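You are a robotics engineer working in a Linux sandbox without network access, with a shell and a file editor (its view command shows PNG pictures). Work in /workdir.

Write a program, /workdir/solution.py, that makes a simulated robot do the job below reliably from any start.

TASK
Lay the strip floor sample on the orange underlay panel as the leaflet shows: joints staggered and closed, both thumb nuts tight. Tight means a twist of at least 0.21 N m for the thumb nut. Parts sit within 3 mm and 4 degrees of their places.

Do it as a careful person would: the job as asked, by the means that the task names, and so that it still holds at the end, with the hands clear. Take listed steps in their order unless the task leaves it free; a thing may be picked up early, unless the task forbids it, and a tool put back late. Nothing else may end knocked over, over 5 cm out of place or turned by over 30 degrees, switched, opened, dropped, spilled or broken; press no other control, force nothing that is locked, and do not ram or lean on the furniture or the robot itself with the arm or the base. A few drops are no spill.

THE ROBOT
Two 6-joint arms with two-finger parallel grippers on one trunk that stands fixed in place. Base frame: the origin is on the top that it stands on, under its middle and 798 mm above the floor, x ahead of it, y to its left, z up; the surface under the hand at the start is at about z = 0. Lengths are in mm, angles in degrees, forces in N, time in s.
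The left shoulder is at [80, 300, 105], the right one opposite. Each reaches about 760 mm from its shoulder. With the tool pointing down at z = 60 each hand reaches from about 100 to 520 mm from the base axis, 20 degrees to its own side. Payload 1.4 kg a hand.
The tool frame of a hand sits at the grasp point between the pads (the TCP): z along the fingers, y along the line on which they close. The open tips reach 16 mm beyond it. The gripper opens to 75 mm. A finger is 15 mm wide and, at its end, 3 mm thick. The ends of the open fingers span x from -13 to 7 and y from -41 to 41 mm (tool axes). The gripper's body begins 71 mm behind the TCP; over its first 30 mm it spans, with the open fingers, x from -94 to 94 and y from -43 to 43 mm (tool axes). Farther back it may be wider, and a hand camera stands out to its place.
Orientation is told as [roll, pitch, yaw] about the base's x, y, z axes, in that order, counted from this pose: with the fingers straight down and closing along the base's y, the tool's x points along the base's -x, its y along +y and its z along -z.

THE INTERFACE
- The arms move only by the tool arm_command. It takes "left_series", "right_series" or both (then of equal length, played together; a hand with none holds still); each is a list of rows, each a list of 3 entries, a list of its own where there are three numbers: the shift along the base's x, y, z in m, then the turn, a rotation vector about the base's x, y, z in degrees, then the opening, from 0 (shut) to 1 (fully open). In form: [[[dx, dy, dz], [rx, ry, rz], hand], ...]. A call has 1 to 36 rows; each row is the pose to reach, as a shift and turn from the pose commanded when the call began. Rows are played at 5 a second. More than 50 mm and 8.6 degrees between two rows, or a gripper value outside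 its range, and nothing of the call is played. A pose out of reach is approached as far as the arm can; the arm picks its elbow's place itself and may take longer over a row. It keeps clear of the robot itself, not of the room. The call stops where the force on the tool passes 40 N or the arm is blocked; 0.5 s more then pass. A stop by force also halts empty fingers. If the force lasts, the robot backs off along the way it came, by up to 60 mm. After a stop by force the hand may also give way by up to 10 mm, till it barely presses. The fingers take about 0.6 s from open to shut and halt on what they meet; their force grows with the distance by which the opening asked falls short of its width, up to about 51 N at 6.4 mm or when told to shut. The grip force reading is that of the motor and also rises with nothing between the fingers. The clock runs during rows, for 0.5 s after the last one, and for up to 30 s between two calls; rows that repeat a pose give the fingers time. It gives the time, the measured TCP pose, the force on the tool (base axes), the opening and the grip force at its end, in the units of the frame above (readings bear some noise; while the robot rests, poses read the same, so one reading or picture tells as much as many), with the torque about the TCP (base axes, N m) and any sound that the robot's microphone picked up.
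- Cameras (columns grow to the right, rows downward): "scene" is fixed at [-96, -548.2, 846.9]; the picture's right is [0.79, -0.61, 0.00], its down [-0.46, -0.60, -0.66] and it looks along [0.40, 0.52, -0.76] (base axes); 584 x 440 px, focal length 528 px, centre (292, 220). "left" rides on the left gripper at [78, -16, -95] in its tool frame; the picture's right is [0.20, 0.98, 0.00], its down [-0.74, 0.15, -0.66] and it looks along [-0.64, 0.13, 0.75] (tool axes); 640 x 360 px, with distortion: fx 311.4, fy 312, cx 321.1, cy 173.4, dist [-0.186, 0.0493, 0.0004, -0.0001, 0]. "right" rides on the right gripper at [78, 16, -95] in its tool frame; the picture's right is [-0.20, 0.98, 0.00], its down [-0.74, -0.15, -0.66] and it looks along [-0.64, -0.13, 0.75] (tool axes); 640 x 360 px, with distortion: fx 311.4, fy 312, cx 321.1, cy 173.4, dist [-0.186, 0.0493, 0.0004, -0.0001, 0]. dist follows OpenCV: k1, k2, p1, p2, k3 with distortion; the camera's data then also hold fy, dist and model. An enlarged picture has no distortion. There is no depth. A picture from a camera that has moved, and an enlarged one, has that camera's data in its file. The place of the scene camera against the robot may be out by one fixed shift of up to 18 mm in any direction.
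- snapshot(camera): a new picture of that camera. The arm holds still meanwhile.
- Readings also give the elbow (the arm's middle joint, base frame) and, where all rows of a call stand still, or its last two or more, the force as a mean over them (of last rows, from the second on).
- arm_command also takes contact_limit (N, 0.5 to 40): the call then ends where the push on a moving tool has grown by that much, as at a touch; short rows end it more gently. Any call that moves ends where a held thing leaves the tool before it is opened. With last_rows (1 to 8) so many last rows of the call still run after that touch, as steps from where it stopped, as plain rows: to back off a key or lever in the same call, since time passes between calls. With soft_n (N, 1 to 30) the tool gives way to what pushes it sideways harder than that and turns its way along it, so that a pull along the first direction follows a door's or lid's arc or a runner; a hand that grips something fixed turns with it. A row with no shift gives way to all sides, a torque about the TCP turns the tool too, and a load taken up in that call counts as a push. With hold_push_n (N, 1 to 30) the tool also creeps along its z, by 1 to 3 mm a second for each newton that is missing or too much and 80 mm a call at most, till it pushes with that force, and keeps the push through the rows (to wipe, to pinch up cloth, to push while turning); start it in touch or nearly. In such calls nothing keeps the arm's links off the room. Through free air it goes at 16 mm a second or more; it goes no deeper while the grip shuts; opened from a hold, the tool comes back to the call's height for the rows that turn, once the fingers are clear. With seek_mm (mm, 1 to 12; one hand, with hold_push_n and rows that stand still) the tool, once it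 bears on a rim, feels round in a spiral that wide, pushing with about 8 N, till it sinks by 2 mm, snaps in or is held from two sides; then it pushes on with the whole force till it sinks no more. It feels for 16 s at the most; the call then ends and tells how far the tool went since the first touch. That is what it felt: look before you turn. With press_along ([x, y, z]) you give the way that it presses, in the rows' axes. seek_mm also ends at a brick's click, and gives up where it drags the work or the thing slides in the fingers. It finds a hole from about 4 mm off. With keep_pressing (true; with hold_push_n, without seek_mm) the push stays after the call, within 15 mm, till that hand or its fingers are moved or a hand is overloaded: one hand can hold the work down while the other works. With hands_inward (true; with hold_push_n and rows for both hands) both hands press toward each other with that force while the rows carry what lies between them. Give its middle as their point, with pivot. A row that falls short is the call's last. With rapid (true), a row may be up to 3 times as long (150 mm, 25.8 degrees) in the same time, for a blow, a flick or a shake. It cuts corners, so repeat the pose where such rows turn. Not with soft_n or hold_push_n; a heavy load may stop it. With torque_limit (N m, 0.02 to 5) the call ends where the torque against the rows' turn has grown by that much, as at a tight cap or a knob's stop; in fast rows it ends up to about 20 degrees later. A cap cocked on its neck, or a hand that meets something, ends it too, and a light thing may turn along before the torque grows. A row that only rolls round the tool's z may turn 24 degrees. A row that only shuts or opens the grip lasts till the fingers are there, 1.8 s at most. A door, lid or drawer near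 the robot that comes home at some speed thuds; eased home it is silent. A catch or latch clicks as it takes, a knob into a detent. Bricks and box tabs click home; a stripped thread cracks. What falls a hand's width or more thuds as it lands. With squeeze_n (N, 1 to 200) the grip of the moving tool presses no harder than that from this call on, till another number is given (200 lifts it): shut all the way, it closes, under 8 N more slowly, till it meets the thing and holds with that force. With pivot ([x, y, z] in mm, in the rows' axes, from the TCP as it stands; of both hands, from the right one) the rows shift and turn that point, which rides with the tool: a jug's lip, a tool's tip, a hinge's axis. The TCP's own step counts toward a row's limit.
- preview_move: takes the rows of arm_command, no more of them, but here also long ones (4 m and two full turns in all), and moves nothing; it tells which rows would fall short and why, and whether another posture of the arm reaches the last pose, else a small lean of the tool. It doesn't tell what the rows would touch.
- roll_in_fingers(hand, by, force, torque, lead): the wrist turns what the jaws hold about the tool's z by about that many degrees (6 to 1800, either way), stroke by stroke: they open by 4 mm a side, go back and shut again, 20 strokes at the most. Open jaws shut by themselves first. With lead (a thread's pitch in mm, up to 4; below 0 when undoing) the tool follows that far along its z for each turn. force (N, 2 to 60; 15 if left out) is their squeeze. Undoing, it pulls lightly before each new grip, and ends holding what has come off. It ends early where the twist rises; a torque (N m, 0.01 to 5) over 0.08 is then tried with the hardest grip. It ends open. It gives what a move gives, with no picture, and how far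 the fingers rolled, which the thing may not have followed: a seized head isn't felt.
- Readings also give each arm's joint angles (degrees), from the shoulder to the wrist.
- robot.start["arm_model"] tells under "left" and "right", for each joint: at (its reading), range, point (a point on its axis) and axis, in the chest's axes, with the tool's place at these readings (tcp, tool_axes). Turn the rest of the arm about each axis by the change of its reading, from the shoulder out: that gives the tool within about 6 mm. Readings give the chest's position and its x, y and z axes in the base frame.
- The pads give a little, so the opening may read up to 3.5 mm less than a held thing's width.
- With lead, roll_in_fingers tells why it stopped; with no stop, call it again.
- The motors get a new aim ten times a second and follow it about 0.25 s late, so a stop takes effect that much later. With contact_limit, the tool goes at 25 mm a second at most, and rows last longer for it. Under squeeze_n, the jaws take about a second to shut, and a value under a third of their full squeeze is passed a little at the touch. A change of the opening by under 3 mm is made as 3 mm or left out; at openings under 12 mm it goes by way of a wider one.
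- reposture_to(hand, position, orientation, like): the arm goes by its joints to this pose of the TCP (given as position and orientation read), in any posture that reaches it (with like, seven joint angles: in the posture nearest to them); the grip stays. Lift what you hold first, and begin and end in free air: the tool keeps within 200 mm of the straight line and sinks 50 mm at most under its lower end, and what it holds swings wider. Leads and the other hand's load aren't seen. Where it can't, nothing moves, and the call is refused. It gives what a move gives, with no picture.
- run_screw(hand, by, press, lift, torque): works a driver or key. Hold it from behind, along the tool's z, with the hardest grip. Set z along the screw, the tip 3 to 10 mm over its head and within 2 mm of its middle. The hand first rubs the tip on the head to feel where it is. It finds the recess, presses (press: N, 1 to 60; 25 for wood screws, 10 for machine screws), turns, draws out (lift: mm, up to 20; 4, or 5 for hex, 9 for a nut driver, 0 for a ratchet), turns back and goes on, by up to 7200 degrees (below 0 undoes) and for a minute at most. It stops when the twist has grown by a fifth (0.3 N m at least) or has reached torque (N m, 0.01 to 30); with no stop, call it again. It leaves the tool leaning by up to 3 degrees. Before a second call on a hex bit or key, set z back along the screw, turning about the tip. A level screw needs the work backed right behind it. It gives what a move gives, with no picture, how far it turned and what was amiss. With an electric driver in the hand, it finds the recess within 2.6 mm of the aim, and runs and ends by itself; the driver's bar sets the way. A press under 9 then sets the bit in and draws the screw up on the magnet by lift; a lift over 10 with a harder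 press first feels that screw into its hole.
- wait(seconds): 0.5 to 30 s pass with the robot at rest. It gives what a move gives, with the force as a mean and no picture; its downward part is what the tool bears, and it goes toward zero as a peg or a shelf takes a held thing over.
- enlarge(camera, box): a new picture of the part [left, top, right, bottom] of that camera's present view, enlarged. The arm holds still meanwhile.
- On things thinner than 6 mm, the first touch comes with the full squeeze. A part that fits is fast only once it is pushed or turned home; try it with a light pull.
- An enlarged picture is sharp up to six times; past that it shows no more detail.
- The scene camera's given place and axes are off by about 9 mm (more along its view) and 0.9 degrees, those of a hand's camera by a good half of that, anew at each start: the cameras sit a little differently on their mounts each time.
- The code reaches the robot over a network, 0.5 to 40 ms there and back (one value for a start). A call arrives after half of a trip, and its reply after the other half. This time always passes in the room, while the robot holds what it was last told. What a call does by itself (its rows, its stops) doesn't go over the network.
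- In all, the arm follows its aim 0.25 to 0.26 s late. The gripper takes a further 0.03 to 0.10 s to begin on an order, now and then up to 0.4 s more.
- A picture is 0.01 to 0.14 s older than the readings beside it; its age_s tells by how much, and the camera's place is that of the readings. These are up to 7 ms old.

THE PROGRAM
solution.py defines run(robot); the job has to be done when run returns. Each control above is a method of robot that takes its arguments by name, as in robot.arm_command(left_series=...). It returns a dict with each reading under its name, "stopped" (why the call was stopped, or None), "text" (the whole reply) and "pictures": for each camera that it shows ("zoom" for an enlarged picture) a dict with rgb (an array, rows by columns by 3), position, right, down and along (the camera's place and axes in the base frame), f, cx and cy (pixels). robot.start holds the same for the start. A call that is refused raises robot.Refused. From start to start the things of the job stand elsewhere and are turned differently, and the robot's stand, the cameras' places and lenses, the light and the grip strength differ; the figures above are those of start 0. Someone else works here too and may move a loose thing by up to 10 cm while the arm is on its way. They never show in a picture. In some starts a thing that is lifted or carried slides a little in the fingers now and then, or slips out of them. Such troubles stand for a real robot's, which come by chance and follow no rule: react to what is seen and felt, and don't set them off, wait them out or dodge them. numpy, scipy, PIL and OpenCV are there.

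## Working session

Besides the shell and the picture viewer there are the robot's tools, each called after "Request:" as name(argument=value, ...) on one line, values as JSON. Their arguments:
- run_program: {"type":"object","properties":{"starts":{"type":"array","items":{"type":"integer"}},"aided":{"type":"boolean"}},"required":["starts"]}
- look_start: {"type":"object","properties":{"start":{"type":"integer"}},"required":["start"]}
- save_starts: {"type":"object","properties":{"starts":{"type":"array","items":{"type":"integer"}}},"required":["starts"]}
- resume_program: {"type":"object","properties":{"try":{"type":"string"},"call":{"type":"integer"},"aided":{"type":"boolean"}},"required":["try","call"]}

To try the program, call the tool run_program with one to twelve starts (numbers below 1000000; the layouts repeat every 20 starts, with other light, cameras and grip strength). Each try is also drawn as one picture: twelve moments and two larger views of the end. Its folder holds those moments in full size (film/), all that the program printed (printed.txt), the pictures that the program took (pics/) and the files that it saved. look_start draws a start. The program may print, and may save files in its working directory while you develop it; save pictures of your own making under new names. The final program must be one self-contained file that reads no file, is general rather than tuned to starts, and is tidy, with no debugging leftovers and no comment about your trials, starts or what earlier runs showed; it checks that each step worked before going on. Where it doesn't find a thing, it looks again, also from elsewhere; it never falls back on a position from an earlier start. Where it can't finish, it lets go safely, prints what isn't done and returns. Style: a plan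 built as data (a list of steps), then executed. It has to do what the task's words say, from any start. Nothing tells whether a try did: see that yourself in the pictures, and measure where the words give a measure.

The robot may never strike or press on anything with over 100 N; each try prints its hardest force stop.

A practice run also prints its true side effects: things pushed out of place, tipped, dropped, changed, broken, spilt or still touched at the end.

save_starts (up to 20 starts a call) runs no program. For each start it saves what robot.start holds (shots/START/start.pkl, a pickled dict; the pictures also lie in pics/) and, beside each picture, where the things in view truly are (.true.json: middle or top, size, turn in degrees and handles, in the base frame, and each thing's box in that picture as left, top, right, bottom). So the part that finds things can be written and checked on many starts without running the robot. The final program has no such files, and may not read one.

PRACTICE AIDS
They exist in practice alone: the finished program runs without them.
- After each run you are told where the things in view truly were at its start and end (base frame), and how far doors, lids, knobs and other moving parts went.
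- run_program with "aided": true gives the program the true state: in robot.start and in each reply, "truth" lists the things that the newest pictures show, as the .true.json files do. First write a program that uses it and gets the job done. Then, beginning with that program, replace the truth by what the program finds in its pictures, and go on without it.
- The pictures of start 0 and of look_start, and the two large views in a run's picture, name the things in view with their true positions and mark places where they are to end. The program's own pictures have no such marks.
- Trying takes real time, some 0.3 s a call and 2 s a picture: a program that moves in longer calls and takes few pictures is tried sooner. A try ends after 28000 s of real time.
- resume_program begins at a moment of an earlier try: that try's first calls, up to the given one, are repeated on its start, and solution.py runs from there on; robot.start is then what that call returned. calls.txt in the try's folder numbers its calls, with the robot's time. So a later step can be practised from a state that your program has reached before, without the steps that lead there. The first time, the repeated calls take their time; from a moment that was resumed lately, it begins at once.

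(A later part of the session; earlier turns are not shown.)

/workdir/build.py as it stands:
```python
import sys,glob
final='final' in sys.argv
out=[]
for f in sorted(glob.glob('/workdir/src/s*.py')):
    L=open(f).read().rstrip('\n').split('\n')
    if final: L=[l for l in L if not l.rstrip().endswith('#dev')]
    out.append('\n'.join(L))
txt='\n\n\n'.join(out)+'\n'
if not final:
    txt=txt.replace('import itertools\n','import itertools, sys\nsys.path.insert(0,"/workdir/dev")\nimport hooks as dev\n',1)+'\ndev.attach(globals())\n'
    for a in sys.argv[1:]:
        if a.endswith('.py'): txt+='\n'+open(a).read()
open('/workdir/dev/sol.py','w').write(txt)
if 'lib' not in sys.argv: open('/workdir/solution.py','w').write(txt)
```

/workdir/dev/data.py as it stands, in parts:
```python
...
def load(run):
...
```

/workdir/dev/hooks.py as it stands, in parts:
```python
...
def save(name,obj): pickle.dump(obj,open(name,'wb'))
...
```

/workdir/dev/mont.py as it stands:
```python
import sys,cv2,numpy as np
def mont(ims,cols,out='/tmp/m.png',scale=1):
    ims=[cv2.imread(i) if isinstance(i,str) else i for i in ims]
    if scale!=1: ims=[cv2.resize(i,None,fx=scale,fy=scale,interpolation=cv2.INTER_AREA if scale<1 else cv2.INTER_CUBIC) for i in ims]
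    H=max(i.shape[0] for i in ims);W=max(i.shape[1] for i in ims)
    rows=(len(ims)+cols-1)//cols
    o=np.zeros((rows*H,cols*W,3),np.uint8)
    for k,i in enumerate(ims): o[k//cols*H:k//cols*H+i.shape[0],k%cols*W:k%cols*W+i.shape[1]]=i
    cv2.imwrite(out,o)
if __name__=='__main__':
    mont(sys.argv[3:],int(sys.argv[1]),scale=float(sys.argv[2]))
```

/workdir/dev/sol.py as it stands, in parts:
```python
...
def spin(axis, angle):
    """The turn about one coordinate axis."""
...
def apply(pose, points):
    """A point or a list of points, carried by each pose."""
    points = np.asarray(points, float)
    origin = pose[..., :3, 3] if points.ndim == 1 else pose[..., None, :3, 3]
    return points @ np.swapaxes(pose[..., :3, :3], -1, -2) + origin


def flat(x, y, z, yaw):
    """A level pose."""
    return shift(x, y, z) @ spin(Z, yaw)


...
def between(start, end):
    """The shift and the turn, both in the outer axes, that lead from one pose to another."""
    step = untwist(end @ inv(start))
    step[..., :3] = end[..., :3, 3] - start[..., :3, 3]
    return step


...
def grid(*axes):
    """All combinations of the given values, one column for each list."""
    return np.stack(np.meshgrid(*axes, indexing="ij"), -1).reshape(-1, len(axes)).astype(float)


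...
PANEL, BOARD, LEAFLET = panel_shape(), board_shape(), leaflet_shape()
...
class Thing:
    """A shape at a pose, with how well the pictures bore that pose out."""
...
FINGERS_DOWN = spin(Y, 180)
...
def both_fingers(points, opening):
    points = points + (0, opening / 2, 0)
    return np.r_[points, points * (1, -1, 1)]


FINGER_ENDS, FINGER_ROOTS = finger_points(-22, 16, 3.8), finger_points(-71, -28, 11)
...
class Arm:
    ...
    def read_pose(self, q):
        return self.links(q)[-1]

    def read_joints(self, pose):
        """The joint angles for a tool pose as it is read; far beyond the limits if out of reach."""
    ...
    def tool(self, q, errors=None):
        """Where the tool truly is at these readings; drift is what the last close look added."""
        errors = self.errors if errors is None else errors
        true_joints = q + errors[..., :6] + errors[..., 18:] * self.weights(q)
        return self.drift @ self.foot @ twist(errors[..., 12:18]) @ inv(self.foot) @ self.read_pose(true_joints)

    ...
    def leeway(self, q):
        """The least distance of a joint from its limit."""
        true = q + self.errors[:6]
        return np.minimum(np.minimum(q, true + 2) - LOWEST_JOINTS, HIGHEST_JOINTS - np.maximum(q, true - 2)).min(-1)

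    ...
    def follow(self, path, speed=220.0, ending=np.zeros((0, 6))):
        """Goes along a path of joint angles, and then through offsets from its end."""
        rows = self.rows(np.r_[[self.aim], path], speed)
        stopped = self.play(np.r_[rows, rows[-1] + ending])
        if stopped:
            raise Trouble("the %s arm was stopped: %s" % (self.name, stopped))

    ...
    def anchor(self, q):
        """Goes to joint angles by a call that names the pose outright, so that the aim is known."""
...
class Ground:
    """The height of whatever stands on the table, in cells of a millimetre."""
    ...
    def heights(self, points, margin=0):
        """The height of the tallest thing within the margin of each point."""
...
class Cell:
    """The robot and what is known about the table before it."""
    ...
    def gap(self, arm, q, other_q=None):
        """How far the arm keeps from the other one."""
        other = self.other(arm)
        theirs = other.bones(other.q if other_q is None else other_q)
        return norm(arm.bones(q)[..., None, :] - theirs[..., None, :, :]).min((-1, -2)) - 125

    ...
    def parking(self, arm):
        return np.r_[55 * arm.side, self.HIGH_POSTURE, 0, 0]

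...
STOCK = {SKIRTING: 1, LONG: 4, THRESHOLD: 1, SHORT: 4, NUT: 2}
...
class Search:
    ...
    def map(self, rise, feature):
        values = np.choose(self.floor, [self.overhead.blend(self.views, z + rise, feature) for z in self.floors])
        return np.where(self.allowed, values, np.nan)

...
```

Request:
run_program(starts=[120,125,123,122], aided=true)

```text
start 120: the program ran to its end; ended at 786 s after 462 calls; force stops 0; side effects: none; picture: runs/015_start120/film.png
truly, at the start (base frame, mm): underlay panel middle [327.0, 56.0, 36.0], turned -89.0 degrees; long floor strip middle [186.0, 276.0, 18.0], turned -70.0 degrees; short floor strip middle [143.0, -49.0, 18.0], turned -64.0 degrees; short floor strip middle [293.0, -339.0, 16.0], turned -92.0 degrees; long floor strip middle [288.0, 291.0, 18.0], turned -90.0 degrees; long floor strip middle [370.0, 293.0, 18.0], turned -89.0 degrees; short floor strip middle [208.0, -180.0, 18.0], turned -100.0 degrees; short floor strip middle [408.0, -213.0, 18.0], turned -151.0 degrees; long floor strip middle [480.0, 312.0, 18.0], turned 0.0 degrees; skirting board middle [306.0, 404.0, 34.0], turned 1.0 degrees; threshold bar middle [494.0, -332.0, 15.0], turned 178.0 degrees; thumb nut middle [518.0, 395.0, 12.0], turned -25.0 degrees; blue work board middle [328.0, 56.0, 5.0], turned -89.0 degrees; strip floor leaflet middle [676.0, 124.0, 133.0], turned -87.0 degrees; spirit level middle [630.0, -515.0, 26.0], turned 0.0 degrees
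truly, at the end (base frame, mm): underlay panel middle [383.0, 82.0, 36.0], turned -97.0 degrees; long floor strip middle [186.0, 276.0, 18.0], turned -70.0 degrees; short floor strip middle [454.0, 1.0, 41.0], turned -97.0 degrees; short floor strip middle [364.0, 10.0, 41.0], turned -97.0 degrees; long floor strip middle [372.0, 131.0, 41.0], turned -99.0 degrees; long floor strip middle [412.0, 32.0, 41.0], turned -97.0 degrees; short floor strip middle [427.0, 151.0, 41.0], turned -97.0 degrees; short floor strip middle [547.0, 244.0, 9.0], turned 93.0 degrees; long floor strip middle [468.0, 121.0, 41.0], turned -97.0 degrees; skirting board middle [306.0, 404.0, 34.0], turned 1.0 degrees; threshold bar middle [494.0, -332.0, 15.0], turned 178.0 degrees; thumb nut middle [519.0, 395.0, 11.0], turned -29.0 degrees; thumb nut middle [517.0, -205.0, 16.0], turned -82.0 degrees
row 1, right strip: the panel isn't where it was
row 4, left strip: the short strip doesn't lie as it should
row 4, left strip: the short strip isn't where it was
row 4, left strip: the short strip doesn't go down between its neighbours
Stopped: the short strip slipped out of the fingers. Not done: row 4, left strip; row 4, right strip; skirting; threshold bar; left thumb nut; right thumb nut.
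cpu 57.7

start 125: the program ran to its end; ended at 1347 s after 770 calls; force stops 0; side effects: sf threshold is still touched; picture: runs/015_start125/film.png
truly, at the start (base frame, mm): underlay panel middle [330.0, -132.0, 36.0], turned -89.0 degrees; long floor strip middle [161.0, 72.0, 18.0], turned 156.0 degrees; short floor strip middle [179.0, -340.0, 18.0], turned 118.0 degrees; short floor strip middle [299.0, -343.0, 18.0], turned -88.0 degrees; long floor strip middle [292.0, 104.0, 18.0], turned -90.0 degrees; long floor strip middle [374.0, 105.0, 18.0], turned -89.0 degrees; short floor strip middle [381.0, -342.0, 18.0], turned -88.0 degrees; short floor strip middle [462.0, -341.0, 18.0], turned -89.0 degrees; long floor strip middle [521.0, 214.0, 17.0], turned -4.0 degrees; skirting board middle [310.0, 217.0, 34.0], turned 1.0 degrees; threshold bar middle [342.0, -526.0, 17.0], turned -71.0 degrees; thumb nut middle [524.0, 152.0, 12.0], turned 2.0 degrees; thumb nut middle [496.0, -500.0, 16.0], turned 95.0 degrees; blue work board middle [331.0, -132.0, 5.0], turned -89.0 degrees; strip floor leaflet middle [674.0, -157.0, 133.0], turned -84.0 degrees
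truly, at the end (base frame, mm): underlay panel middle [374.0, -88.0, 36.0], turned -92.0 degrees; long floor strip middle [408.0, -136.0, 41.0], turned -92.0 degrees; short floor strip middle [362.0, -158.0, 41.0], turned -92.0 degrees; short floor strip middle [452.0, -163.0, 41.0], turned -92.0 degrees; long floor strip middle [457.0, -43.0, 41.0], turned -92.0 degrees; long floor strip middle [367.0, -39.0, 41.0], turned -92.0 degrees; short floor strip middle [322.0, -12.0, 41.0], turned -92.0 degrees; short floor strip middle [413.0, -16.0, 41.0], turned -92.0 degrees; long floor strip middle [318.0, -132.0, 41.0], turned -92.0 degrees; skirting board middle [485.0, -92.0, 75.0], turned -92.0 degrees; threshold bar middle [274.0, -84.0, 74.0], turned -92.0 degrees; thumb nut middle [525.0, 152.0, 11.0], turned 2.0 degrees; thumb nut middle [496.0, -500.0, 16.0], turned 95.0 degrees; blue work board middle [331.0, -132.0, 5.0], turned -89.0 degrees; strip floor leaflet middle [674.0, -157.0, 133.0], turned -84.0 degrees
row 1, left strip: the fingers don't get down beside the long strip
row 1, right strip: the short strip isn't where it was
row 2, right strip: the panel isn't where it was
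row 2, right strip: the long strip doesn't go down between its neighbours
row 4, left strip: the panel isn't where it was
row 4, right strip: the panel isn't where it was
threshold bar: the panel isn't where it was
threshold bar: the panel isn't where it was
threshold bar: the panel isn't where it was
threshold bar: the panel isn't where it was
threshold bar: the panel isn't where it was
threshold bar: the panel isn't where it was
Stopped: the panel isn't where it was. Not done: threshold bar; left thumb nut; right thumb nut.
cpu 73.4

start 123: the program ran to its end; ended at 552 s after 316 calls; force stops 0; side effects: sf long2 is still touched; picture: runs/015_start123/film.png
truly, at the start (base frame, mm): underlay panel middle [302.0, 16.0, 36.0], turned 79.0 degrees; long floor strip middle [203.0, 269.0, 18.0], turned 6.0 degrees; short floor strip middle [296.0, -377.0, 16.0], turned 4.0 degrees; short floor strip middle [214.0, -192.0, 18.0], turned 105.0 degrees; long floor strip middle [345.0, 247.0, 18.0], turned -97.0 degrees; long floor strip middle [426.0, 239.0, 18.0], turned -96.0 degrees; short floor strip middle [383.0, -206.0, 18.0], turned -94.0 degrees; short floor strip middle [465.0, -214.0, 18.0], turned -96.0 degrees; long floor strip middle [508.0, 231.0, 18.0], turned -94.0 degrees; skirting board middle [376.0, 358.0, 34.0], turned -6.0 degrees; threshold bar middle [312.0, -304.0, 18.0], turned -6.0 degrees; thumb nut middle [561.0, 368.0, 16.0], turned -68.0 degrees; thumb nut middle [425.0, -387.0, 12.0], turned -141.0 degrees; blue work board middle [357.0, 9.0, 5.0], turned -96.0 degrees; spirit level middle [680.0, -565.0, 26.0], turned 0.0 degrees; strip floor leaflet middle [725.0, -33.0, 133.0], turned -90.0 degrees
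truly, at the end (base frame, mm): underlay panel middle [302.0, 16.0, 36.0], turned 79.0 degrees; long floor strip middle [203.0, 269.0, 18.0], turned 6.0 degrees; short floor strip middle [296.0, -377.0, 16.0], turned 3.0 degrees; short floor strip middle [237.0, 102.0, 41.0], turned 79.0 degrees; long floor strip middle [321.0, 571.0, 256.0], turned -30.0 degrees; long floor strip middle [214.0, -16.0, 41.0], turned 79.0 degrees; short floor strip middle [254.0, -48.0, 41.0], turned 79.0 degrees; short floor strip middle [465.0, -214.0, 18.0], turned -96.0 degrees; long floor strip middle [508.0, 231.0, 18.0], turned -94.0 degrees; skirting board middle [376.0, 358.0, 34.0], turned -6.0 degrees; threshold bar middle [312.0, -304.0, 18.0], turned -6.0 degrees; thumb nut middle [561.0, 368.0, 16.0], turned -68.0 degrees; thumb nut middle [425.0, -387.0, 12.0], turned -140.0 degrees; spirit level middle [680.0, -565.0, 26.0], turned 0.0 degrees
row 2, right strip: the long strip doesn't go down between its neighbours
row 2, right strip: no place to put the long strip down
row 2, right strip: no place to put the long strip down
row 2, right strip: no place to put the long strip down
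row 2, right strip: no place to put the long strip down
row 2, right strip: no place to put the long strip down
Stopped: no place to put the long strip down. Not done: row 2, right strip; row 3, left strip; row 3, right strip; row 4, left strip; row 4, right strip; skirting; threshold bar; left thumb nut; right thumb nut.
cpu 36.5

start 122: the program ran to its end; ended at 258 s after 150 calls; force stops 0; side effects: none; picture: runs/015_start122/film.png
truly, at the start (base frame, mm): underlay panel middle [385.0, -168.0, 36.0], turned -90.0 degrees; long floor strip middle [244.0, 66.0, 18.0], turned 133.0 degrees; short floor strip middle [342.0, -385.0, 18.0], turned -118.0 degrees; short floor strip middle [191.0, -245.0, 17.0], turned -111.0 degrees; long floor strip middle [351.0, 68.0, 18.0], turned -91.0 degrees; long floor strip middle [433.0, 68.0, 18.0], turned -90.0 degrees; short floor strip middle [431.0, -379.0, 18.0], turned -89.0 degrees; short floor strip middle [513.0, -379.0, 18.0], turned -90.0 degrees; long floor strip middle [515.0, 67.0, 18.0], turned -89.0 degrees; skirting board middle [372.0, 181.0, 34.0], turned 0.0 degrees; threshold bar middle [384.0, -523.0, 18.0], turned -18.0 degrees; thumb nut middle [482.0, 247.0, 7.0], turned 125.0 degrees; thumb nut middle [555.0, -545.0, 16.0], turned -85.0 degrees; blue work board middle [385.0, -168.0, 5.0], turned -90.0 degrees; strip floor leaflet middle [730.0, -183.0, 133.0], turned -84.0 degrees
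truly, at the end (base frame, mm): underlay panel middle [385.0, -168.0, 36.0], turned -90.0 degrees; long floor strip middle [244.0, 66.0, 18.0], turned 133.0 degrees; short floor strip middle [465.0, -240.0, 41.0], turned -90.0 degrees; short floor strip middle [190.0, -245.0, 17.0], turned -110.0 degrees; long floor strip middle [466.0, -120.0, 41.0], turned -90.0 degrees; long floor strip middle [433.0, 68.0, 18.0], turned -90.0 degrees; short floor strip middle [431.0, -379.0, 18.0], turned -89.0 degrees; short floor strip middle [513.0, -379.0, 18.0], turned -90.0 degrees; long floor strip middle [515.0, 67.0, 18.0], turned -89.0 degrees; skirting board middle [372.0, 181.0, 34.0], turned 0.0 degrees; threshold bar middle [384.0, -523.0, 18.0], turned -18.0 degrees; thumb nut middle [482.0, 247.0, 7.0], turned 125.0 degrees; thumb nut middle [555.0, -545.0, 16.0], turned -85.0 degrees; blue work board middle [385.0, -168.0, 5.0], turned -90.0 degrees
row 2, left strip: the fingers don't get down round the short strip
Stopped: the left arm didn't get through. Not done: row 2, left strip; row 2, right strip; row 3, left strip; row 3, right strip; row 4, left strip; row 4, right strip; skirting; threshold bar; left thumb nut; right thumb nut.
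cpu 28.0
```

```bash
cd /workdir; dev/lg 122 | tail -14; echo; dev/lg 123 '.*refind' | tail -42 | head -36
```

```text
[18] panel panel s0.88 e[0.33 0.85] n128 [-1.17 -0.36 -0.14 -0.11 -0.06 0.18] t 224.5
[19] laid short strip s0.74 e[0.43 0.56] n67 [1.41 -0.77 0.01 -0. -0. 0.25] t 224.5
laid at [-0.11 -0.77 0.01 -0. -0. 0.25]
CHECKPOINT call 131 row 2, left strip t 225.5
STEP row 2, left strip
move short strip left 4.2 False [-13.15 0. 19.96 0. -24. 0. ]
[20] inspect short strip s0.77 e[0.6 0.59] n205 [-1.33 1.21 -0.23 0.21 -0.41 0.28] t 239.3
move short strip left 4.1 False [-13.15 0. 19.96 0. -24. 0. ]
[21] last short strip s0.88 e[0.86 0.75] n71 [1.69 -1.05 1.58 0.32 -0.08 -0.18] t 241.1
 glide left [-9.11 2.21 -5.24 0.52 1.56 3.65] [1.9, -6.5, 1.6]
 glide left [-11.84 4.54 -19.78 1.36 2.07 4.84] [-0.4, 2.4, -0.8]
TROUBLE row 2, left strip the fingers don't get down round the short strip
TRUE short floor strip [72. 80. 32.] 0.0 0 panel [385.0, -168.0] -90.0
TRUE long floor strip [-48. 81. 32.] 0.0 0 panel [385.0, -168.0] -90.0

 settle left [0.16 -0.12 0.54 -0.15 0.08 0.02]
 glide left [1.33 -0.97 2.4 -0.3 -0.26 0.06] [0.1, -0.2, -1.2]
 glide left [0.65 -1.74 -5.46 -0.29 0.36 -0.28] [1.3, -2.1, 5.1]
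[32] panel panel s0.87 e[0.79 0.69] n134 [1.12 -1.07 0.13 -0.23 0.05 0.19] t 325.0
[33] held long strip s0.65 e[0.57 0.31] n57 [3.97 -0.35 -0.57 -0.13 -2.63 0.22] t 325.0
down at [3.43 1.3 4.91 -0.2 -3.04 0.31]
 glide left [0.97 -0.34 4.13 -0.62 -0.47 0.07] [0.9, 0.0, -0.9]
[34] panel panel s0.87 e[0.79 0.71] n138 [-0.48 0.69 0.26 -0.03 -0.07 -0.17] t 326.2
[35] held long strip s0.68 e[0.56 0.4 ] n53 [0.81 -0.08 -0.22 -1.03 0.06 -0.11] t 326.2
 glide left [1.3 0.02 1.82 -0.56 -0.15 -0.15] [-0.6, -0.1, -1.0]
 glide left [1.67 -0.47 2.46 -0.16 -0.25 -0.07] [0.0, -0.5, -1.1]
 settle left [-0.28 0.09 -0.83 -0.07 0.02 0.09]
 settle left [-0.08 -0.11 0.3 -0.12 -0.17 0.01]
 glide left [1.48 -0.59 0.66 -0.22 -0.21 -0.07] [-0.3, 0.5, 0.0]
 glide left [1.48 -1.22 -5.43 -0.34 0.34 -0.32] [-0.6, 0.5, 2.8]
[36] panel panel s0.87 e[0.78 0.64] n114 [0.22 -0.5 -0.55 -0.01 0.15 0.06] t 340.7
[37] held long strip s0.67 e[0.62 0.45] n54 [0.27 -0.01 0.12 0.29 -0.91 0.06] t 340.7
down at [-0.13 2.03 6.24 0.02 -1.46 0.32]
 glide left [1.77 -1.93 5.07 -0.61 -0.46 -0.01] [-0.5, -0.6, -1.2]
[38] panel panel s0.88 e[0.78 0.65] n126 [0.16 0.26 0.56 -0.04 -0.06 -0.02] t 341.9
[39] held long strip s0.65 e[0.56 0.45] n52 [0.81 0.14 0.2 -0.22 0.21 -0.14] t 341.9
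 glide left [0.38 0.26 2.2 -0.27 0.02 0.16] [0.4, -0.2, -0.1]
 glide left [1.33 -0.65 2.99 -0.33 -0.27 0.1 ] [-0.3, -0.1, -0.9]
 settle left [0.58 -0.28 -1.34 0.04 0.05 -0.07]
 settle left [-0.51 0.03 -0.08 -0.08 -0.02 -0.15]
 glide left [1.47 -1.24 0.51 -0.22 -0.26 -0.2 ] [0.3, -0.1, -0.5]
 glide left [0.16 0.05 -0.61 -0.16 -0.08 0.07] [0.7, -1.9, -0.6]
[40] panel panel s0.86 e[0.77 0.47] n117 [-0.5 0.36 -0.11 -0.14 -0.05 -0.04] t 356.4
[41] held long strip s0.68 e[0.5 0.52] n75 [0.43 0.61 2.6 5.94 -0.87 0.57] t 356.4
down at [-0.3 0.4 3.35 6.19 -0.97 0.55]
 glide left [1.37 -1.39 4.34 -0.4 -0.41 -0.02] [-0.7, 0.5, -1.3]
[42] panel panel s0.87 e[0.79 0.57] n126 [0.14 -0.16 -0.03 0.05 -0. 0.01] t 357.7
[43] held long strip s0.71 e[0.39 0.5 ] n76 [0.34 0.36 0.59 0.84 -0.49 0.25] t 357.7
TROUBLE row 2, right strip the long strip doesn't go down between its neighbours
TROUBLE row 2, right strip no place to put the long strip down
TROUBLE row 2, right strip no place to put the long strip down
```

```bash
cd /workdir && dev/lg 123 '.*refind|   glide|   settle' | tail -32 | head -11; d=runs/015_start123; ls $d/n02[6-9]* $d/n03[0-3]*; python3 dev/mont.py 2 0.7 $d/n026* $d/n027* $d/n029* $d/n037*
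```

```text
STEP row 2, right strip
move long strip left 2.5 False [0.05 -0. 22.14 9.42 -0. 179.75]
[28] inspect long strip s0.69 e[0.81 0.75] n274 [0.8 0.31 1.78 0.02 0.36 -0.06] t 297.9
move long strip left 2.5 False [0.05 -0. 22.14 9.42 -0. 179.75]
[29] last long strip s0.84 e[0.82 0.33] n76 [-3.54 0.17 -0.95 -0.16 -0.05 0.34] t 299.8
width 49.0 57.3
[30] panel panel s0.86 e[0.81 0.65] n141 [-1.61 -0.12 0.47 -0.05 0.13 -0.02] t 312.5
[31] held long strip s0.62 e[0.59 0.19] n58 [-2.69 -0.31 1.03 1.76 0.22 -0.37] t 312.5
[32] panel panel s0.87 e[0.79 0.69] n134 [1.12 -1.07 0.13 -0.23 0.05 0.19] t 325.0
[33] held long strip s0.65 e[0.57 0.31] n57 [3.97 -0.35 -0.57 -0.13 -2.63 0.22] t 325.0
down at [3.43 1.3 4.91 -0.2 -3.04 0.31]
runs/015_start123/n026_panel.jpg
runs/015_start123/n027_laid.jpg
runs/015_start123/n028_inspect.jpg
runs/015_start123/n029_last.jpg
runs/015_start123/n030_panel.jpg
runs/015_start123/n031_held.jpg
runs/015_start123/n032_panel.jpg
runs/015_start123/n033_held.jpg
```

View /tmp/m.png

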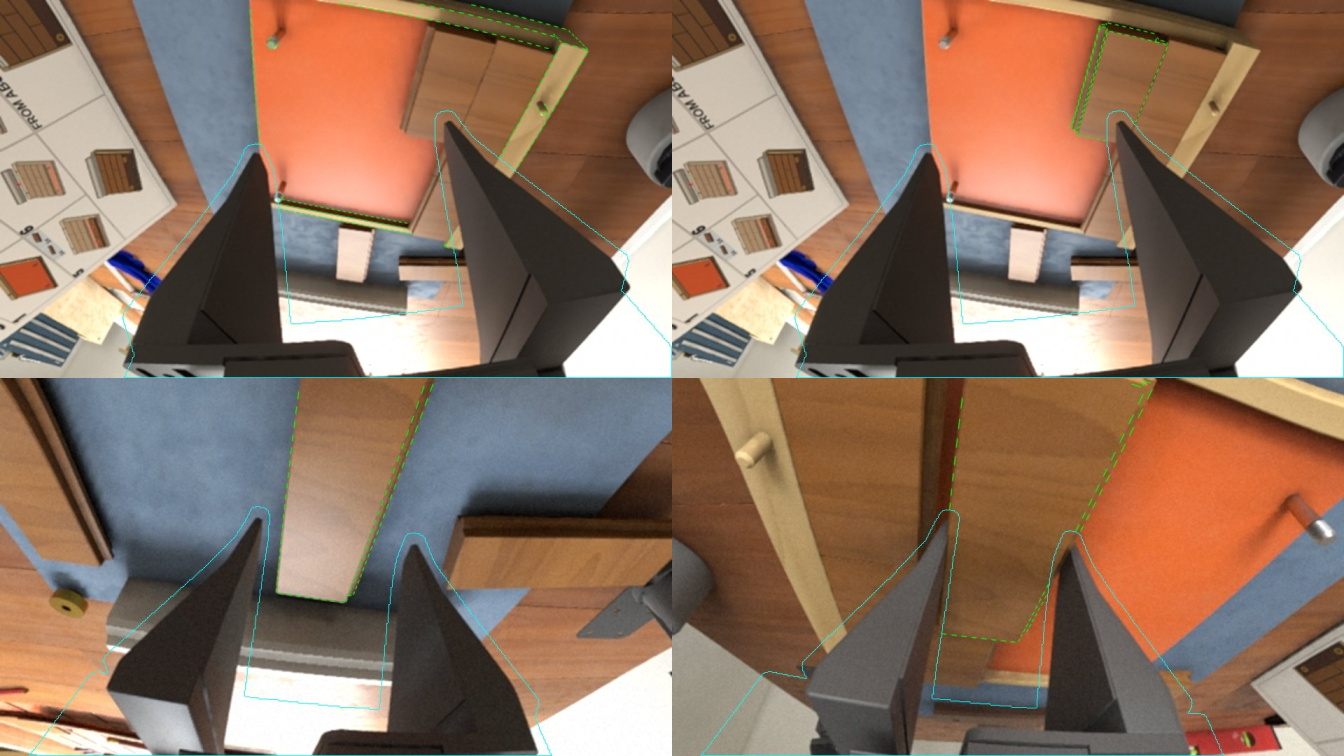

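```bash
cd /workdir && dev/lg 125 '   glide|   settle|move|width|.*inspect |CHECK' > /tmp/l.txt; grep -n -B3 TROUBLE /tmp/l.txt | grep -v '^--' | cut -c1-125 | head -34; dev/lg 125 | grep -B4 "get down beside" | cut -c1-120;  grep -A22 'STEP skirting' /tmp/l.txt | cut -c1-125
```

```text
6-[6] panel panel s0.95 e[0.86 0.33] n94 [1.02 0.65 -0.31 -0.09 0.16 0.04] t 151.2
7-[7] held long strip s0.79 e[0.62 0.72] n75 [0.03 -0.14 0.18 -0.38 0.12 -0.01] t 151.2
8-down at [0.27 -1.16 1.17 -0.41 -0.1 0. ]
9:TROUBLE row 1, left strip the fingers don't get down beside the long strip
15-[12] laid long strip s0.80 e[0.84 0.49] n92 [0.16 -0.28 0.06 0.04 0. -0.05] t 235.3
16-laid at [1.74 -0.28 0.06 0.04 0. -0.05]
17-STEP row 1, right strip
18:TROUBLE row 1, right strip the short strip isn't where it was
45-STEP row 2, right strip
46-[36] last long strip s0.95 e[0.78 0.33] n72 [-0.01 -0.82 0.4 0.83 -0.04 -0.06] t 432.1
47-[37] panel panel s0.20 e[0.27 0.33] n101 [0.97 -1.14 0.32 -0.09 0.05 -0.06] t 442.8
48:TROUBLE row 2, right strip the panel isn't where it was
64-down at [4.78 -1.03 6.73 -1.27 -2.09 -0.01]
65-[51] panel panel s0.79 e[0.65 0.57] n123 [-0.93 -0.38 0.41 0.25 -0.16 -0.02] t 536.0
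66-[52] held long strip s0.87 e[0.46 0.55] n54 [-0.06 0.04 0.03 0.05 0.03 -0.02] t 536.0
67:TROUBLE row 2, right strip the long strip doesn't go down between its neighbours
105-STEP row 4, left strip
106-[83] last short strip s0.90 e[0.7 0.78] n71 [0.93 0.28 0.38 -0.16 -0.45 -0.08] t 744.4
107-[84] panel panel s0.36 e[0.33 0.27] n132 [9.33 -5.73 0.82 -0.35 0.36 -5.76] t 753.6
108:TROUBLE row 4, left strip the panel isn't where it was
120-STEP row 4, right strip
121-[96] last long strip s0.80 e[0.33 0.52] n67 [-0.49 1.76 0.21 -0.61 0.16 0.47] t 878.3
122-[97] panel panel s0.59 e[0.33 0.29] n100 [8.97 -12.85 -0.41 0.12 -0.21 -3.09] t 890.4
123:TROUBLE row 4, right strip the panel isn't where it was
162-[127] panel panel s0.80 e[0.71 0.33] n13 [-1.6 1.24 1.02 0.05 0.21 -0.22] t 1104.0
163-[128] held threshold bar s0.93 e[0.53 0.33] n79 [-1.28 1.08 -0.39 0.8 -0.17 -0.03] t 1104.0
164-[129] panel panel s0.00 e[0.] n0 [0. 0. 0. 0. 0. 0.] t 1109.7
165:TROUBLE threshold bar the panel isn't where it was
167-[131] panel panel s0.81 e[0.73 0.33] n12 [-2.03 0.93 1.09 0.11 0.22 -0.02] t 1152.7
168-[132] held threshold bar s0.93 e[0.53 0.33] n78 [-0.09 0.04 -0.06 0.15 0.07 0.12] t 1152.7
169-[133] panel panel s0.00 e[0.] n0 [-0. 0. 0. 0. 0. 0.] t 1158.4
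170:TROUBLE threshold bar the panel isn't where it was
172-[135] panel panel s0.81 e[0.74 0.33] n12 [-2.21 0.49 0.98 0.08 0.19 0.04] t 1200.5
173-[136] held threshold bar s0.93 e[0.52 0.33] n78 [0.25 0.06 0.05 0.22 0.13 0.11] t 1200.5
[7] held long strip s0.79 e[0.62 0.72] n75 [0.03 -0.14 0.18 -0.38 0.12 -0.01] t 151.2
down at [0.27 -1.16 1.17 -0.41 -0.1 0. ]
 glide right [1.33 0.72 3.98 0.3 -0.49 -0.1 ] [0.3, 1.0, -0.6]
 glide right [1.28 -0.34 -11.97 -0.74 0.52 0.29] [-1.3, -0.7, 4.8]
TROUBLE row 1, left strip the fingers don't get down beside the long strip
STEP skirting
[110] last skirting s0.84 e[0.33 0.59] n146 [-2.15 -0.35 0.23 0.08 0.09 -0.28] t 995.4
[111] held skirting s0.82 e[0.33 0.58] n85 [0.32 0.04 -1. -0.07 -0.35 0.03] t 1005.4
[113] last skirting s0.81 e[0.56 0.33] n134 [0.1 -0.52 0.49 -0.28 0.13 0.15] t 1027.2
[114] panel panel s0.87 e[0.74 0.33] n35 [-1.14 0.11 0.54 0. 0.23 -0.08] t 1036.1
[115] held skirting s0.78 e[0.47 0.33] n104 [-0.35 0.79 -0.54 -0.64 0.16 0.05] t 1036.1
[116] panel panel s0.79 e[0.73 0.33] n31 [0.03 0.01 -0.09 0.03 0.09 -0.01] t 1044.3
[117] held skirting s0.68 e[0.49 0.33] n98 [-9.42 0.06 3.58 1.23 2.16 0.56] t 1044.3
over at [-10.39 0.18 21.85 1.47 2.27 0.51]
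TRUE skirting board [-0.9 112. 84. ] 0.0 1 panel [374.0, -88.0] -92.0
[118] panel panel s0.88 e[0.72 0.33] n30 [0.75 0.13 -0.64 0.11 -0.04 0.05] t 1050.9
[119] held skirting s0.79 e[0.32 0.33] n103 [0. 0.36 -2.67 -0.18 -1.58 -0.27] t 1050.9
on pins at [-7.36 -0.23 3.33 -0.42 -0.3 0.25]
TRUE skirting board [0.1 111.1 68. ] 0.0 1 panel [374.0, -88.0] -92.0
TRUE skirting board [0.1 111.1 66. ] 0.0 0 panel [374.0, -88.0] -92.0
[120] panel panel s0.93 e[0.76 0.86] n27 [-0.6 0.36 0.58 0.06 0.12 -0.09] t 1060.1
[121] laid skirting s0.88 e[0.75 0.81] n222 [0.54 -0.77 0.57 0.71 -0.06 0.07] t 1060.1
laid at [0.54 -0.77 0.57 0.71 -0.06 0.07]
TRUE skirting board [0.1 111.1 66. ] 0.0 0 panel [374.0, -88.0] -92.0
STEP threshold bar
[123] last threshold bar s0.82 e[0.33 0.74] n95 [-0.53 0.1 0.34 -0.05 0.2 0.09] t 1068.6
[124] held threshold bar s0.83 e[0.33 0.7 ] n79 [-0.17 -0.71 0.45 0.48 -0.03 -0.12] t 1077.4
[126] last threshold bar s0.95 e[0.79 0.33] n93 [-0.43 0.01 -0.56 0.29 -0.17 0.04] t 1094.6
```

```bash
cd /workdir && for s in 125 120; do dev/lg $s | grep -E "refind|TROUBLE" | head -19 | cut -c1-130; done; grep -B1 -A8 '^\[36\]' runs/015_start125/log.txt | cut -c1-130
```

```text
[1] refind panel s0.74 e[0.82 0.9 ] n1661 [0.04 -0.27 -0.16 0.05 -0.03 -0.07] t 105.3
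TROUBLE row 1, left strip the fingers don't get down beside the long strip
[8] refind panel s0.76 e[0.66 0.89] n1357 [-0.54 -0.39 0.38 0.06 0.1 0.17] t 201.3
TROUBLE row 1, right strip the short strip isn't where it was
[14] refind panel s0.76 e[0.72 0.9 ] n1342 [0.46 0.76 0.68 0.14 -0.09 -0.24] t 284.8
TROUBLE row 2, right strip the panel isn't where it was
[38] refind panel s0.82 e[0.81 0.74] n1184 [68.74 66.48 1.13 0.04 0.06 12.13] t 479.7
TROUBLE row 2, right strip the long strip doesn't go down between its neighbours
[53] refind panel s0.77 e[0.78 0.86] n1317 [-0.4 1. 0.89 -0.11 0.01 -0.07] t 572.2
TROUBLE row 4, left strip the panel isn't where it was
[85] refind panel s0.73 e[0.88 0.74] n1036 [-127.77 17.87 0.29 -0.2 0.19 -12.12] t 794.2
TROUBLE row 4, right strip the panel isn't where it was
[98] refind panel s0.77 e[0.83 0.82] n1146 [16.87 -13.94 0.87 0.26 0.29 -2.78] t 922.4
TROUBLE threshold bar the panel isn't where it was
[130] refind panel s0.80 e[0.88 0.91] n955 [-0.04 -0.28 0.65 0.02 0.14 -0.08] t 1146.6
TROUBLE threshold bar the panel isn't where it was
[134] refind panel s0.77 e[0.8 0.7] n851 [-0.05 1.06 -0.15 0. -0.26 0.04] t 1193.9
TROUBLE threshold bar the panel isn't where it was
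[138] refind panel s0.76 e[0.74 0.81] n837 [0.07 -1.17 0.74 -0.06 0.07 -0.15] t 1241.1
[1] refind panel s0.72 e[0.67 0.83] n1924 [0.25 0.56 -0.38 0.11 0.02 0.03] t 103.0
TROUBLE row 1, right strip the panel isn't where it was
[17] refind panel s0.70 e[0.69 0.91] n1367 [-6.12 26.18 0.22 0.18 0.11 5.79] t 250.9
TROUBLE row 4, left strip the short strip doesn't lie as it should
[72] refind panel s0.71 e[0.6 0.78] n1344 [-0.55 -0.16 0.18 0.02 0.24 -0.01] t 604.2
TROUBLE row 4, left strip the short strip isn't where it was
[80] refind panel s0.73 e[0.79 0.73] n1141 [-15.61 30.97 0.4 0.17 0.07 -13.77] t 697.7
TROUBLE row 4, left strip the short strip doesn't go down between its neighbours
move long strip right 2.6 False [ -1.    0.   21.5   0.    0.  180. ]
[36] last long strip s0.95 e[0.78 0.33] n72 [-0.01 -0.82  0.4   0.83 -0.04 -0.06] t 432.1
   glide right [ 0.61  0.69 -2.42 -0.39  0.08  0.14] [-0.5, 0.0, -0.1]
   glide right [-0.08  0.15  0.23 -0.15 -0.13  0.03] [-0.8, -1.5, 0.6]
width 49.1 57.4
   glide right [ 1.09  3.16  4.97  0.3  -0.33  0.02] [1.2, 0.7, -1.8]
[37] panel panel s0.20 e[0.27 0.33] n101 [ 0.97 -1.14  0.32 -0.09  0.05 -0.06] t 442.8
TROUBLE row 2, right strip the panel isn't where it was
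[38] refind panel s0.82 e[0.81 0.74] n1184 [68.74 66.48  1.13  0.04  0.06 12.13] t 479.7
stock [('ski', 307.0, 220.0, 32.0, 2, np.float64(0.75)), ('lon', 372.0, 108.0, 17.0, -88, np.float64(0.82)), ('lon', 518.0, 221.0,
```

```bash
cd /workdir/dev && cat > rc.py <<'E'
from data import *
def cell_at(f):
    c_=pickle.load(open(f,'rb'));d=pickle.load(open('/workdir/dev/cell0.pkl','rb'))
    class R: start=dict(d['start'],pictures=c_['pictures'])
    c=Cell(R);S={s.name:s for s in (PANEL,BOARD,LEAFLET,*STOCK)};un=lambda t: t and Thing(S[t[0]],t[1])
    c.panel,c.board,c.leaflet=map(un,c_['fix']);c.parts=list(map(un,c_['parts']));c.laid=list(map(un,c_['laid']));c.sure=True
    for a,d in zip(c.arms,c_['arms']): a.__dict__.update(d);a.load=un(d['load']);a.q=a.aim
    return c,c_
E
cat > q3.py <<'E'
from rc import *
d='/workdir/runs/015_start125/'
M=pickle.load(open(d+'mot.pkl','rb'))
for t0,t1 in((432,443),(744,754),(878,891)):
    f=[f for f in sorted(glob.glob(d+'ck_*')) if pickle.load(open(f,'rb'))['clock']<t0][-1]
    c,_=cell_at(f);G=Ground([c.panel]+c.laid,bare=True)
    for m in M:
        if t0<m['clock']<t1:
            a=c.arms[m['arm']=='right'];T=a.tool(m['rows'])
            P=apply(T,np.r_[both_fingers(FINGER_ENDS,55),grid((-75,75),(-25,25),(15,))])
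            h=G.heights(P,10);r=np.where(h>0,P[...,2]-h,999).min(1)
            print(m['clock'],m['arm'],len(T),T[-1,:3,3].round(),'room',r.min().round(),'miss',between(T[-1],a.tool(m['q']))[:3].round(1),m['force'])
E
python3 q3.py
```

```text
432.1 right 5 [158.  71.  64.] room 999.0 miss [-0.4 -1.  -1.3] [0.6, 1.0, -0.7]
433.3 right 3 [159.  72.  50.] room 999.0 miss [-0.6 -0.7  2.4] [-0.5, 0.0, -0.1]
436.0 right 11 [159.  72.  31.] room 999.0 miss [ 0.1 -0.1 -0.2] [-0.8, -1.5, 0.6]
437.7 right 2 [159.  72.  31.] room 999.0 miss [-0.1  0.3 -0. ] [0.6, 0.2, 0.5]
438.8 right 3 [159.  72.  51.] room 999.0 miss [-1.1 -3.2 -5. ] [1.2, 0.7, -1.8]
442.8 right 17 [ 356. -175.  103.] room -10.0 miss [-0.1  2.  -3.4] [0.4, 0.8, -1.4]
744.4 right 4 [ 407. -385.   63.] room -1.0 miss [-1.1  0.4 -1.1] [0.3, -0.4, -0.6]
745.6 right 3 [ 407. -385.   48.] room -16.0 miss [ 1.4 -0.6  2.6] [0.3, -0.8, 0.8]
748.4 right 11 [ 407. -385.   29.] room -36.0 miss [-0.3 -0.6 -0.4] [0.1, 0.3, 0.2]
750.0 right 2 [ 407. -385.   29.] room -35.0 miss [ 0.7 -0.6  0.4] [-0.9, 1.5, 0.1]
751.2 right 3 [ 407. -385.   49.] room -25.0 miss [-1.1 -0.2 -4.4] [-0.5, 0.4, -0.2]
753.6 right 9 [ 320. -142.  103.] room -10.0 miss [ 1.5 -2.8 -2.9] [0.2, -0.5, -1.2]
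878.3 left 4 [527. 219.  60.] room 999.0 miss [ 0.5  0.2 -0.2] [1.3, 0.9, 0.8]
879.5 left 3 [527. 221.  45.] room 999.0 miss [-0.1  0.6 -0.9] [0.2, -0.8, 0.4]
882.2 left 11 [527. 221.  26.] room 999.0 miss [-0.5  0.8 -1.4] [-1.3, 0.3, -0.5]
884.8 left 10 [527. 220.  28.] room 999.0 miss [-0.3  0.9 -0.3] [-0.1, 0.2, 0.4]
885.9 left 2 [527. 220.  28.] room 999.0 miss [-0.2  0.9 -0.3] [-0.1, -0.3, 1.0]
887.0 left 3 [527. 221.  46.] room 999.0 miss [-1.1  0.7 -3. ] [-0.8, 0.0, -0.9]
890.4 left 14 [ 323. -124.  102.] room 5.0 miss [-1.   1.9 -5. ] [0.9, -1.0, -0.9]
```

```bash
cd /workdir && dev/lg 120 '   settle|width|CHECK' | grep -A42 'STEP row 4' | cut -c1-112; d=runs/015_start120; python3 dev/mont.py 3 0.5 $d/n06[7-9]* $d/n071* $d/n07[78]*
```

```text
STEP row 4, left strip
move short strip right 3.8 False [11.1 -0. 22.61 18.82 -0. 179.01]
[64] inspect short strip s0.87 e[0.86 0.81] n201 [2.26 -0.12 2.39 0.33 -0.47 -0.29] t 523.4
move short strip right 3.3 False [12.14 -0. 19.88 28.16 -0. 177.78]
[65] last short strip s0.94 e[0.79 0.8 ] n71 [-1.86 -0.53 0.23 -0.22 0.2 0.08] t 525.7
 glide right [-1.35 0.28 -2.04 0.34 0.09 0.03] [-0.4, -0.2, 0.7]
 glide right [0.42 -0.6 0.12 0.05 -0.17 -0.19] [0.4, -0.4, -1.1]
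 glide right [2.32 0.72 3.46 0.14 -0.79 -0.15] [-0.2, 0.4, -2.1]
[66] panel panel s0.89 e[0.76 0.33] n59 [-0.12 -1.03 -0.14 -0.22 -0.03 -0.21] t 535.3
[67] held short strip s0.83 e[0.76 0.82] n67 [-0.23 -0.89 -0.5 0.12 -1.55 -0.15] t 535.3
 glide right [1.37 -0.63 3.39 0.71 -0.25 0.13] [1.9, 1.8, -0.5]
 glide right [1.11 0.76 2.78 0.52 -0.28 -0.07] [-1.6, 0.3, -0.5]
 glide right [-0.5 0.1 -0.7 0. -0.04 -0.07] [0.3, -0.9, 0.3]
[68] panel panel s0.91 e[0.7 0.33] n46 [-0.91 -0.16 0.25 0.05 0.03 0.16] t 547.2
[69] held short strip s0.81 e[0.76 0.77] n67 [0.12 0.12 0.03 0.07 -0.06 0.03] t 547.2
down at [2.48 0.95 0.5 -0.02 -0.09 -0.07]
 glide right [0.8 2. 5.04 0.42 -0.34 -0.04] [0.0, -0.3, 0.4]
 glide right [-0.58 0.73 0.38 0.07 0.02 -0.11] [0.5, 0.3, -0.8]
 glide right [5.25 -0.16 -2.75 -0.06 -1.05 -0.31] [-0.1, 0.3, 0.5]
 glide right [0.89 0.73 2.17 0.23 -0.66 -0.06] [0.6, 0.7, 0.6]
[70] panel panel s0.83 e[0.91 0.33] n156 [-1.07 -1.69 1.05 -0.15 0.05 -0.13] t 561.8
[71] laid short strip s0.48 e[0.61 0.33] n113 [1.55 -4.52 0.03 0.01 0.02 -0.16] t 561.8
TROUBLE row 4, left strip the short strip doesn't lie as it should
[72] refind panel s0.71 e[0.6 0.78] n1344 [-0.55 -0.16 0.18 0.02 0.24 -0.01] t 604.2
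move short strip right 74.7 True [23.15 -1.66 25.43 -36.86 15.17 -173.4 ]
[73] inspect short strip s0.74 e[0.81 0.75] n201 [-0.76 -0.67 0.63 0.11 0.27 -0.14] t 615.5
move short strip left 74.0 True [21. -1.74 23.99 10. 0. 0. ]
[74] last short strip s0.78 e[0.33 0.73] n65 [0.13 0.53 -0.44 -0.33 0.14 -0.02] t 628.0
 glide left [-1. -0.57 -1.07 0.11 0.25 -0.28] [-0.8, 0.8, 0.3]
 glide left [0.69 0.19 0.22 0.02 -0.23 0.21] [0.4, -0.5, 0.0]
 glide left [2.43 -1.15 4.71 -0.21 -1. -0.02] [-0.3, 0.0, -1.6]
[75] held short strip s0.69 e[0.33 0.69] n57 [0.76 0.31 -0.45 0.25 0.47 0.28] t 636.1
 glide left [1.09 -0.74 0.49 -0.03 -0.27 -0.31] [0.8, 0.1, -0.8]
 glide left [1.4 -1. 1.37 -0.16 -0.27 -0.12] [-0.1, -0.9, 0.5]
move short strip left 69.5 True [1. 0. 18.5 0. 0. 0. ]
[76] inspect short strip s0.75 e[0.54 0.56] n183 [-1.07 -0.68 -0.89 -0.29 -0.67 -0.75] t 645.0
move short strip left 69.5 True [1. 0. 18.5 0. 0. 0. ]
[77] last short strip s0.89 e[0.63 0.81] n65 [-0.2 0.14 0.1 -0.47 0.15 0.06] t 646.9
 glide left [-0.51 0.78 -2.64 0.06 0.33 0.22] [-0.5, -0.4, 0.8]
 glide left [0.92 0.11 0.23 -0.13 -0.14 -0.1 ] [-0.3, -0.4, -0.4]
 glide left [2.1 -0.6 3.2 -0.23 -0.52 -0.11] [-0.5, -0.3, -1.5]
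[78] held short strip s0.85 e[0.84 0.79] n64 [0.45 -0.55 0.48 0.32 0.69 -0.08] t 657.7
 glide left [-1.06 0.21 -26.31 1.6 1.52 0.2 ] [-0.2, 3.3, 17.7]
```

View /tmp/m.png

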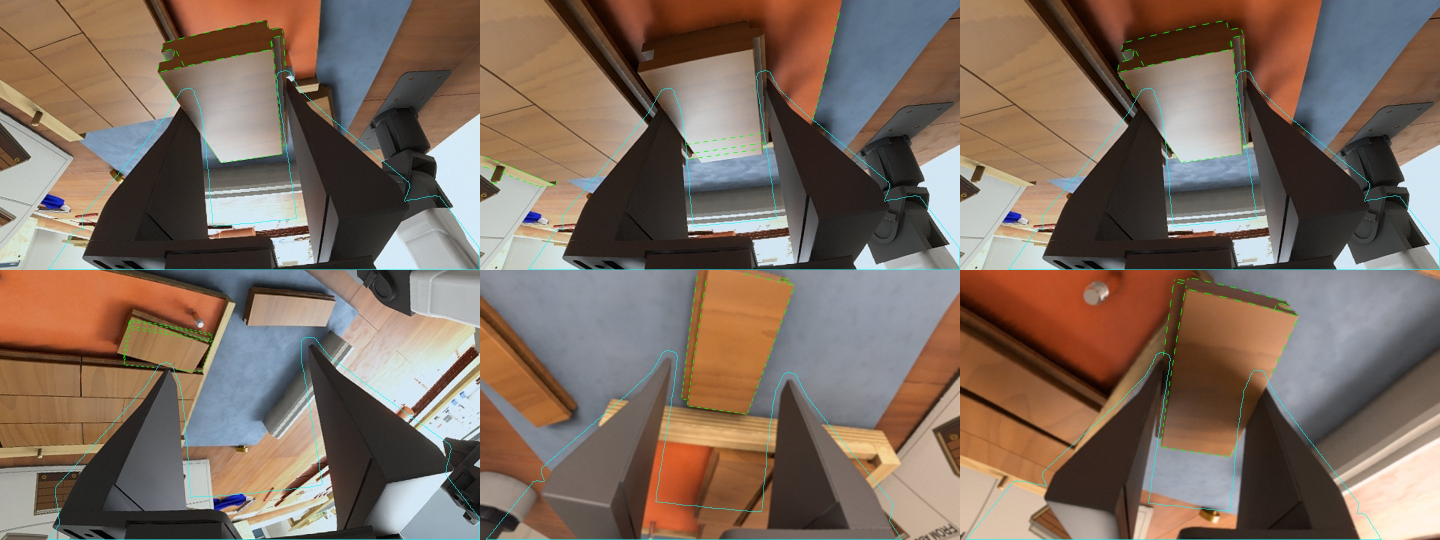

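```bash
cd /workdir && cat > dev/x_prev.py <<'E'
def run(robot):
    cell=Cell(robot)
    for arm in cell.arms:
        arm.aim = arm.q
        arm.follow(np.linspace(arm.q, np.r_[arm.q[0], cell.HIGH_POSTURE, arm.q[4:]], 20))
        arm.anchor(cell.parking(arm))
    a,b=cell.arms;R=np.random.default_rng(1);out=[]
    def prev(q):
        hi=np.r_[q[0],cell.HIGH_POSTURE,q[4:]]
        path=np.r_[np.linspace(a.aim,hi,5)[1:],np.linspace(hi,q,4)[1:]]
        st=between(a.read_pose(a.aim),a.read_pose(path))
        try: t=robot.preview_move(left_series=[[(s[:3]/1000).tolist(),s[3:].tolist(),1] for s in st])['text']
        except robot.Refused as e: t='REFUSED '+str(e)
        out.append((q,b.q,t))
    while len(out)<160:
        T=flat(R.uniform(90,280),R.uniform(-380,300),R.uniform(25,110),R.uniform(-180,180))@spin(Y,R.uniform(-30,30))@FINGERS_DOWN
        q=a.read_joints(T)
        if a.leeway(q)>4: prev(q)
    b.anchor(b.read_joints(flat(380,-40,110,60)@FINGERS_DOWN))
    while len(out)<300:
        T=flat(R.uniform(300,460),R.uniform(-20,220),R.uniform(90,160),R.uniform(-180,180))@spin(Y,R.uniform(-80,80))@spin(X,R.uniform(-60,60))@FINGERS_DOWN
        q=a.read_joints(T)
        if a.leeway(q)>4 and -70<cell.gap(a,q)<40: prev(q)
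    dev.save('prev.pkl',out)
E
python3 build.py dev/x_prev.py
```

```text
(no output)
```

Request:
run_program(starts=[0])

```text
start 0: the program crashed; ended at 10 s after 165 calls; force stops 0; side effects: none; picture: runs/016_start0/film.png
truly, at the start (base frame, mm): underlay panel middle [327.0, 56.0, 36.0], turned -89.0 degrees; long floor strip middle [186.0, 276.0, 18.0], turned -70.0 degrees; short floor strip middle [143.0, -49.0, 18.0], turned -64.0 degrees; short floor strip middle [293.0, -339.0, 16.0], turned -92.0 degrees; long floor strip middle [288.0, 291.0, 18.0], turned -90.0 degrees; long floor strip middle [370.0, 293.0, 18.0], turned -89.0 degrees; short floor strip middle [208.0, -180.0, 18.0], turned -100.0 degrees; short floor strip middle [408.0, -213.0, 18.0], turned -151.0 degrees; long floor strip middle [480.0, 312.0, 18.0], turned 0.0 degrees; skirting board middle [306.0, 404.0, 34.0], turned 1.0 degrees; threshold bar middle [494.0, -332.0, 15.0], turned 178.0 degrees; thumb nut middle [518.0, 395.0, 12.0], turned -25.0 degrees; thumb nut middle [517.0, -205.0, 16.0], turned -82.0 degrees; blue work board middle [328.0, 56.0, 5.0], turned -89.0 degrees; strip floor leaflet middle [676.0, 124.0, 133.0], turned -87.0 degrees; spirit level middle [630.0, -515.0, 26.0], turned 0.0 degrees
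truly, at the end (base frame, mm): underlay panel middle [327.0, 56.0, 36.0], turned -89.0 degrees; long floor strip middle [186.0, 276.0, 18.0], turned -70.0 degrees; short floor strip middle [143.0, -49.0, 18.0], turned -64.0 degrees; short floor strip middle [293.0, -339.0, 16.0], turned -92.0 degrees; long floor strip middle [288.0, 291.0, 18.0], turned -90.0 degrees; long floor strip middle [370.0, 293.0, 18.0], turned -89.0 degrees; short floor strip middle [208.0, -180.0, 18.0], turned -100.0 degrees; short floor strip middle [408.0, -213.0, 18.0], turned -151.0 degrees; long floor strip middle [480.0, 312.0, 18.0], turned 0.0 degrees; skirting board middle [306.0, 404.0, 34.0], turned 1.0 degrees; threshold bar middle [494.0, -332.0, 15.0], turned 178.0 degrees; thumb nut middle [518.0, 395.0, 12.0], turned -25.0 degrees; thumb nut middle [517.0, -205.0, 16.0], turned -82.0 degrees; spirit level middle [630.0, -515.0, 26.0], turned 0.0 degrees
Traceback (most recent call last):
  File "solution.py", line 2185, in run
    b.anchor(b.read_joints(flat(380,-40,110,60)@FINGERS_DOWN))
    ~~~~~~~~^^^^^^^^^^^^^^^^^^^^^^^^^^^^^^^^^^^^^^^^^^^^^^^^^^
  File "solution.py", line 841, in anchor
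    self.take_note(self.robot.reposture_to(hand=self.name, position=pose[:3, 3].tolist(),
                   ~~~~~~~~~~~~~~~~~~~~~~~^^^^^^^^^^^^^^^^^^^^^^^^^^^^^^^^^^^^^^^^^^^^^^^
Refused: it found no way there; nothing moved
```

```bash
cd /workdir/dev && cat > q4.py <<'E'
from data import *
import collections
O=pickle.load(open(sorted(glob.glob('/workdir/runs/*_start0/prev.pkl'))[-1],'rb'))
C=collections.Counter(re.sub(r'-?[\d.]+','#',t)[:330] for q,b,t in O)
for t,n in C.most_common(6): print(n,t)
E
python3 q4.py
```

```text
Traceback (most recent call last):
  File "/workdir/dev/q4.py", line 3, in <module>
    O=pickle.load(open(sorted(glob.glob('/workdir/runs/*_start0/prev.pkl'))[-1],'rb'))
                       ~~~~~~~~~~~~~~~~~~~~~~~~~~~~~~~~~~~~~~~~~~~~~~~~~~~~^^^^
IndexError: list index out of range
```

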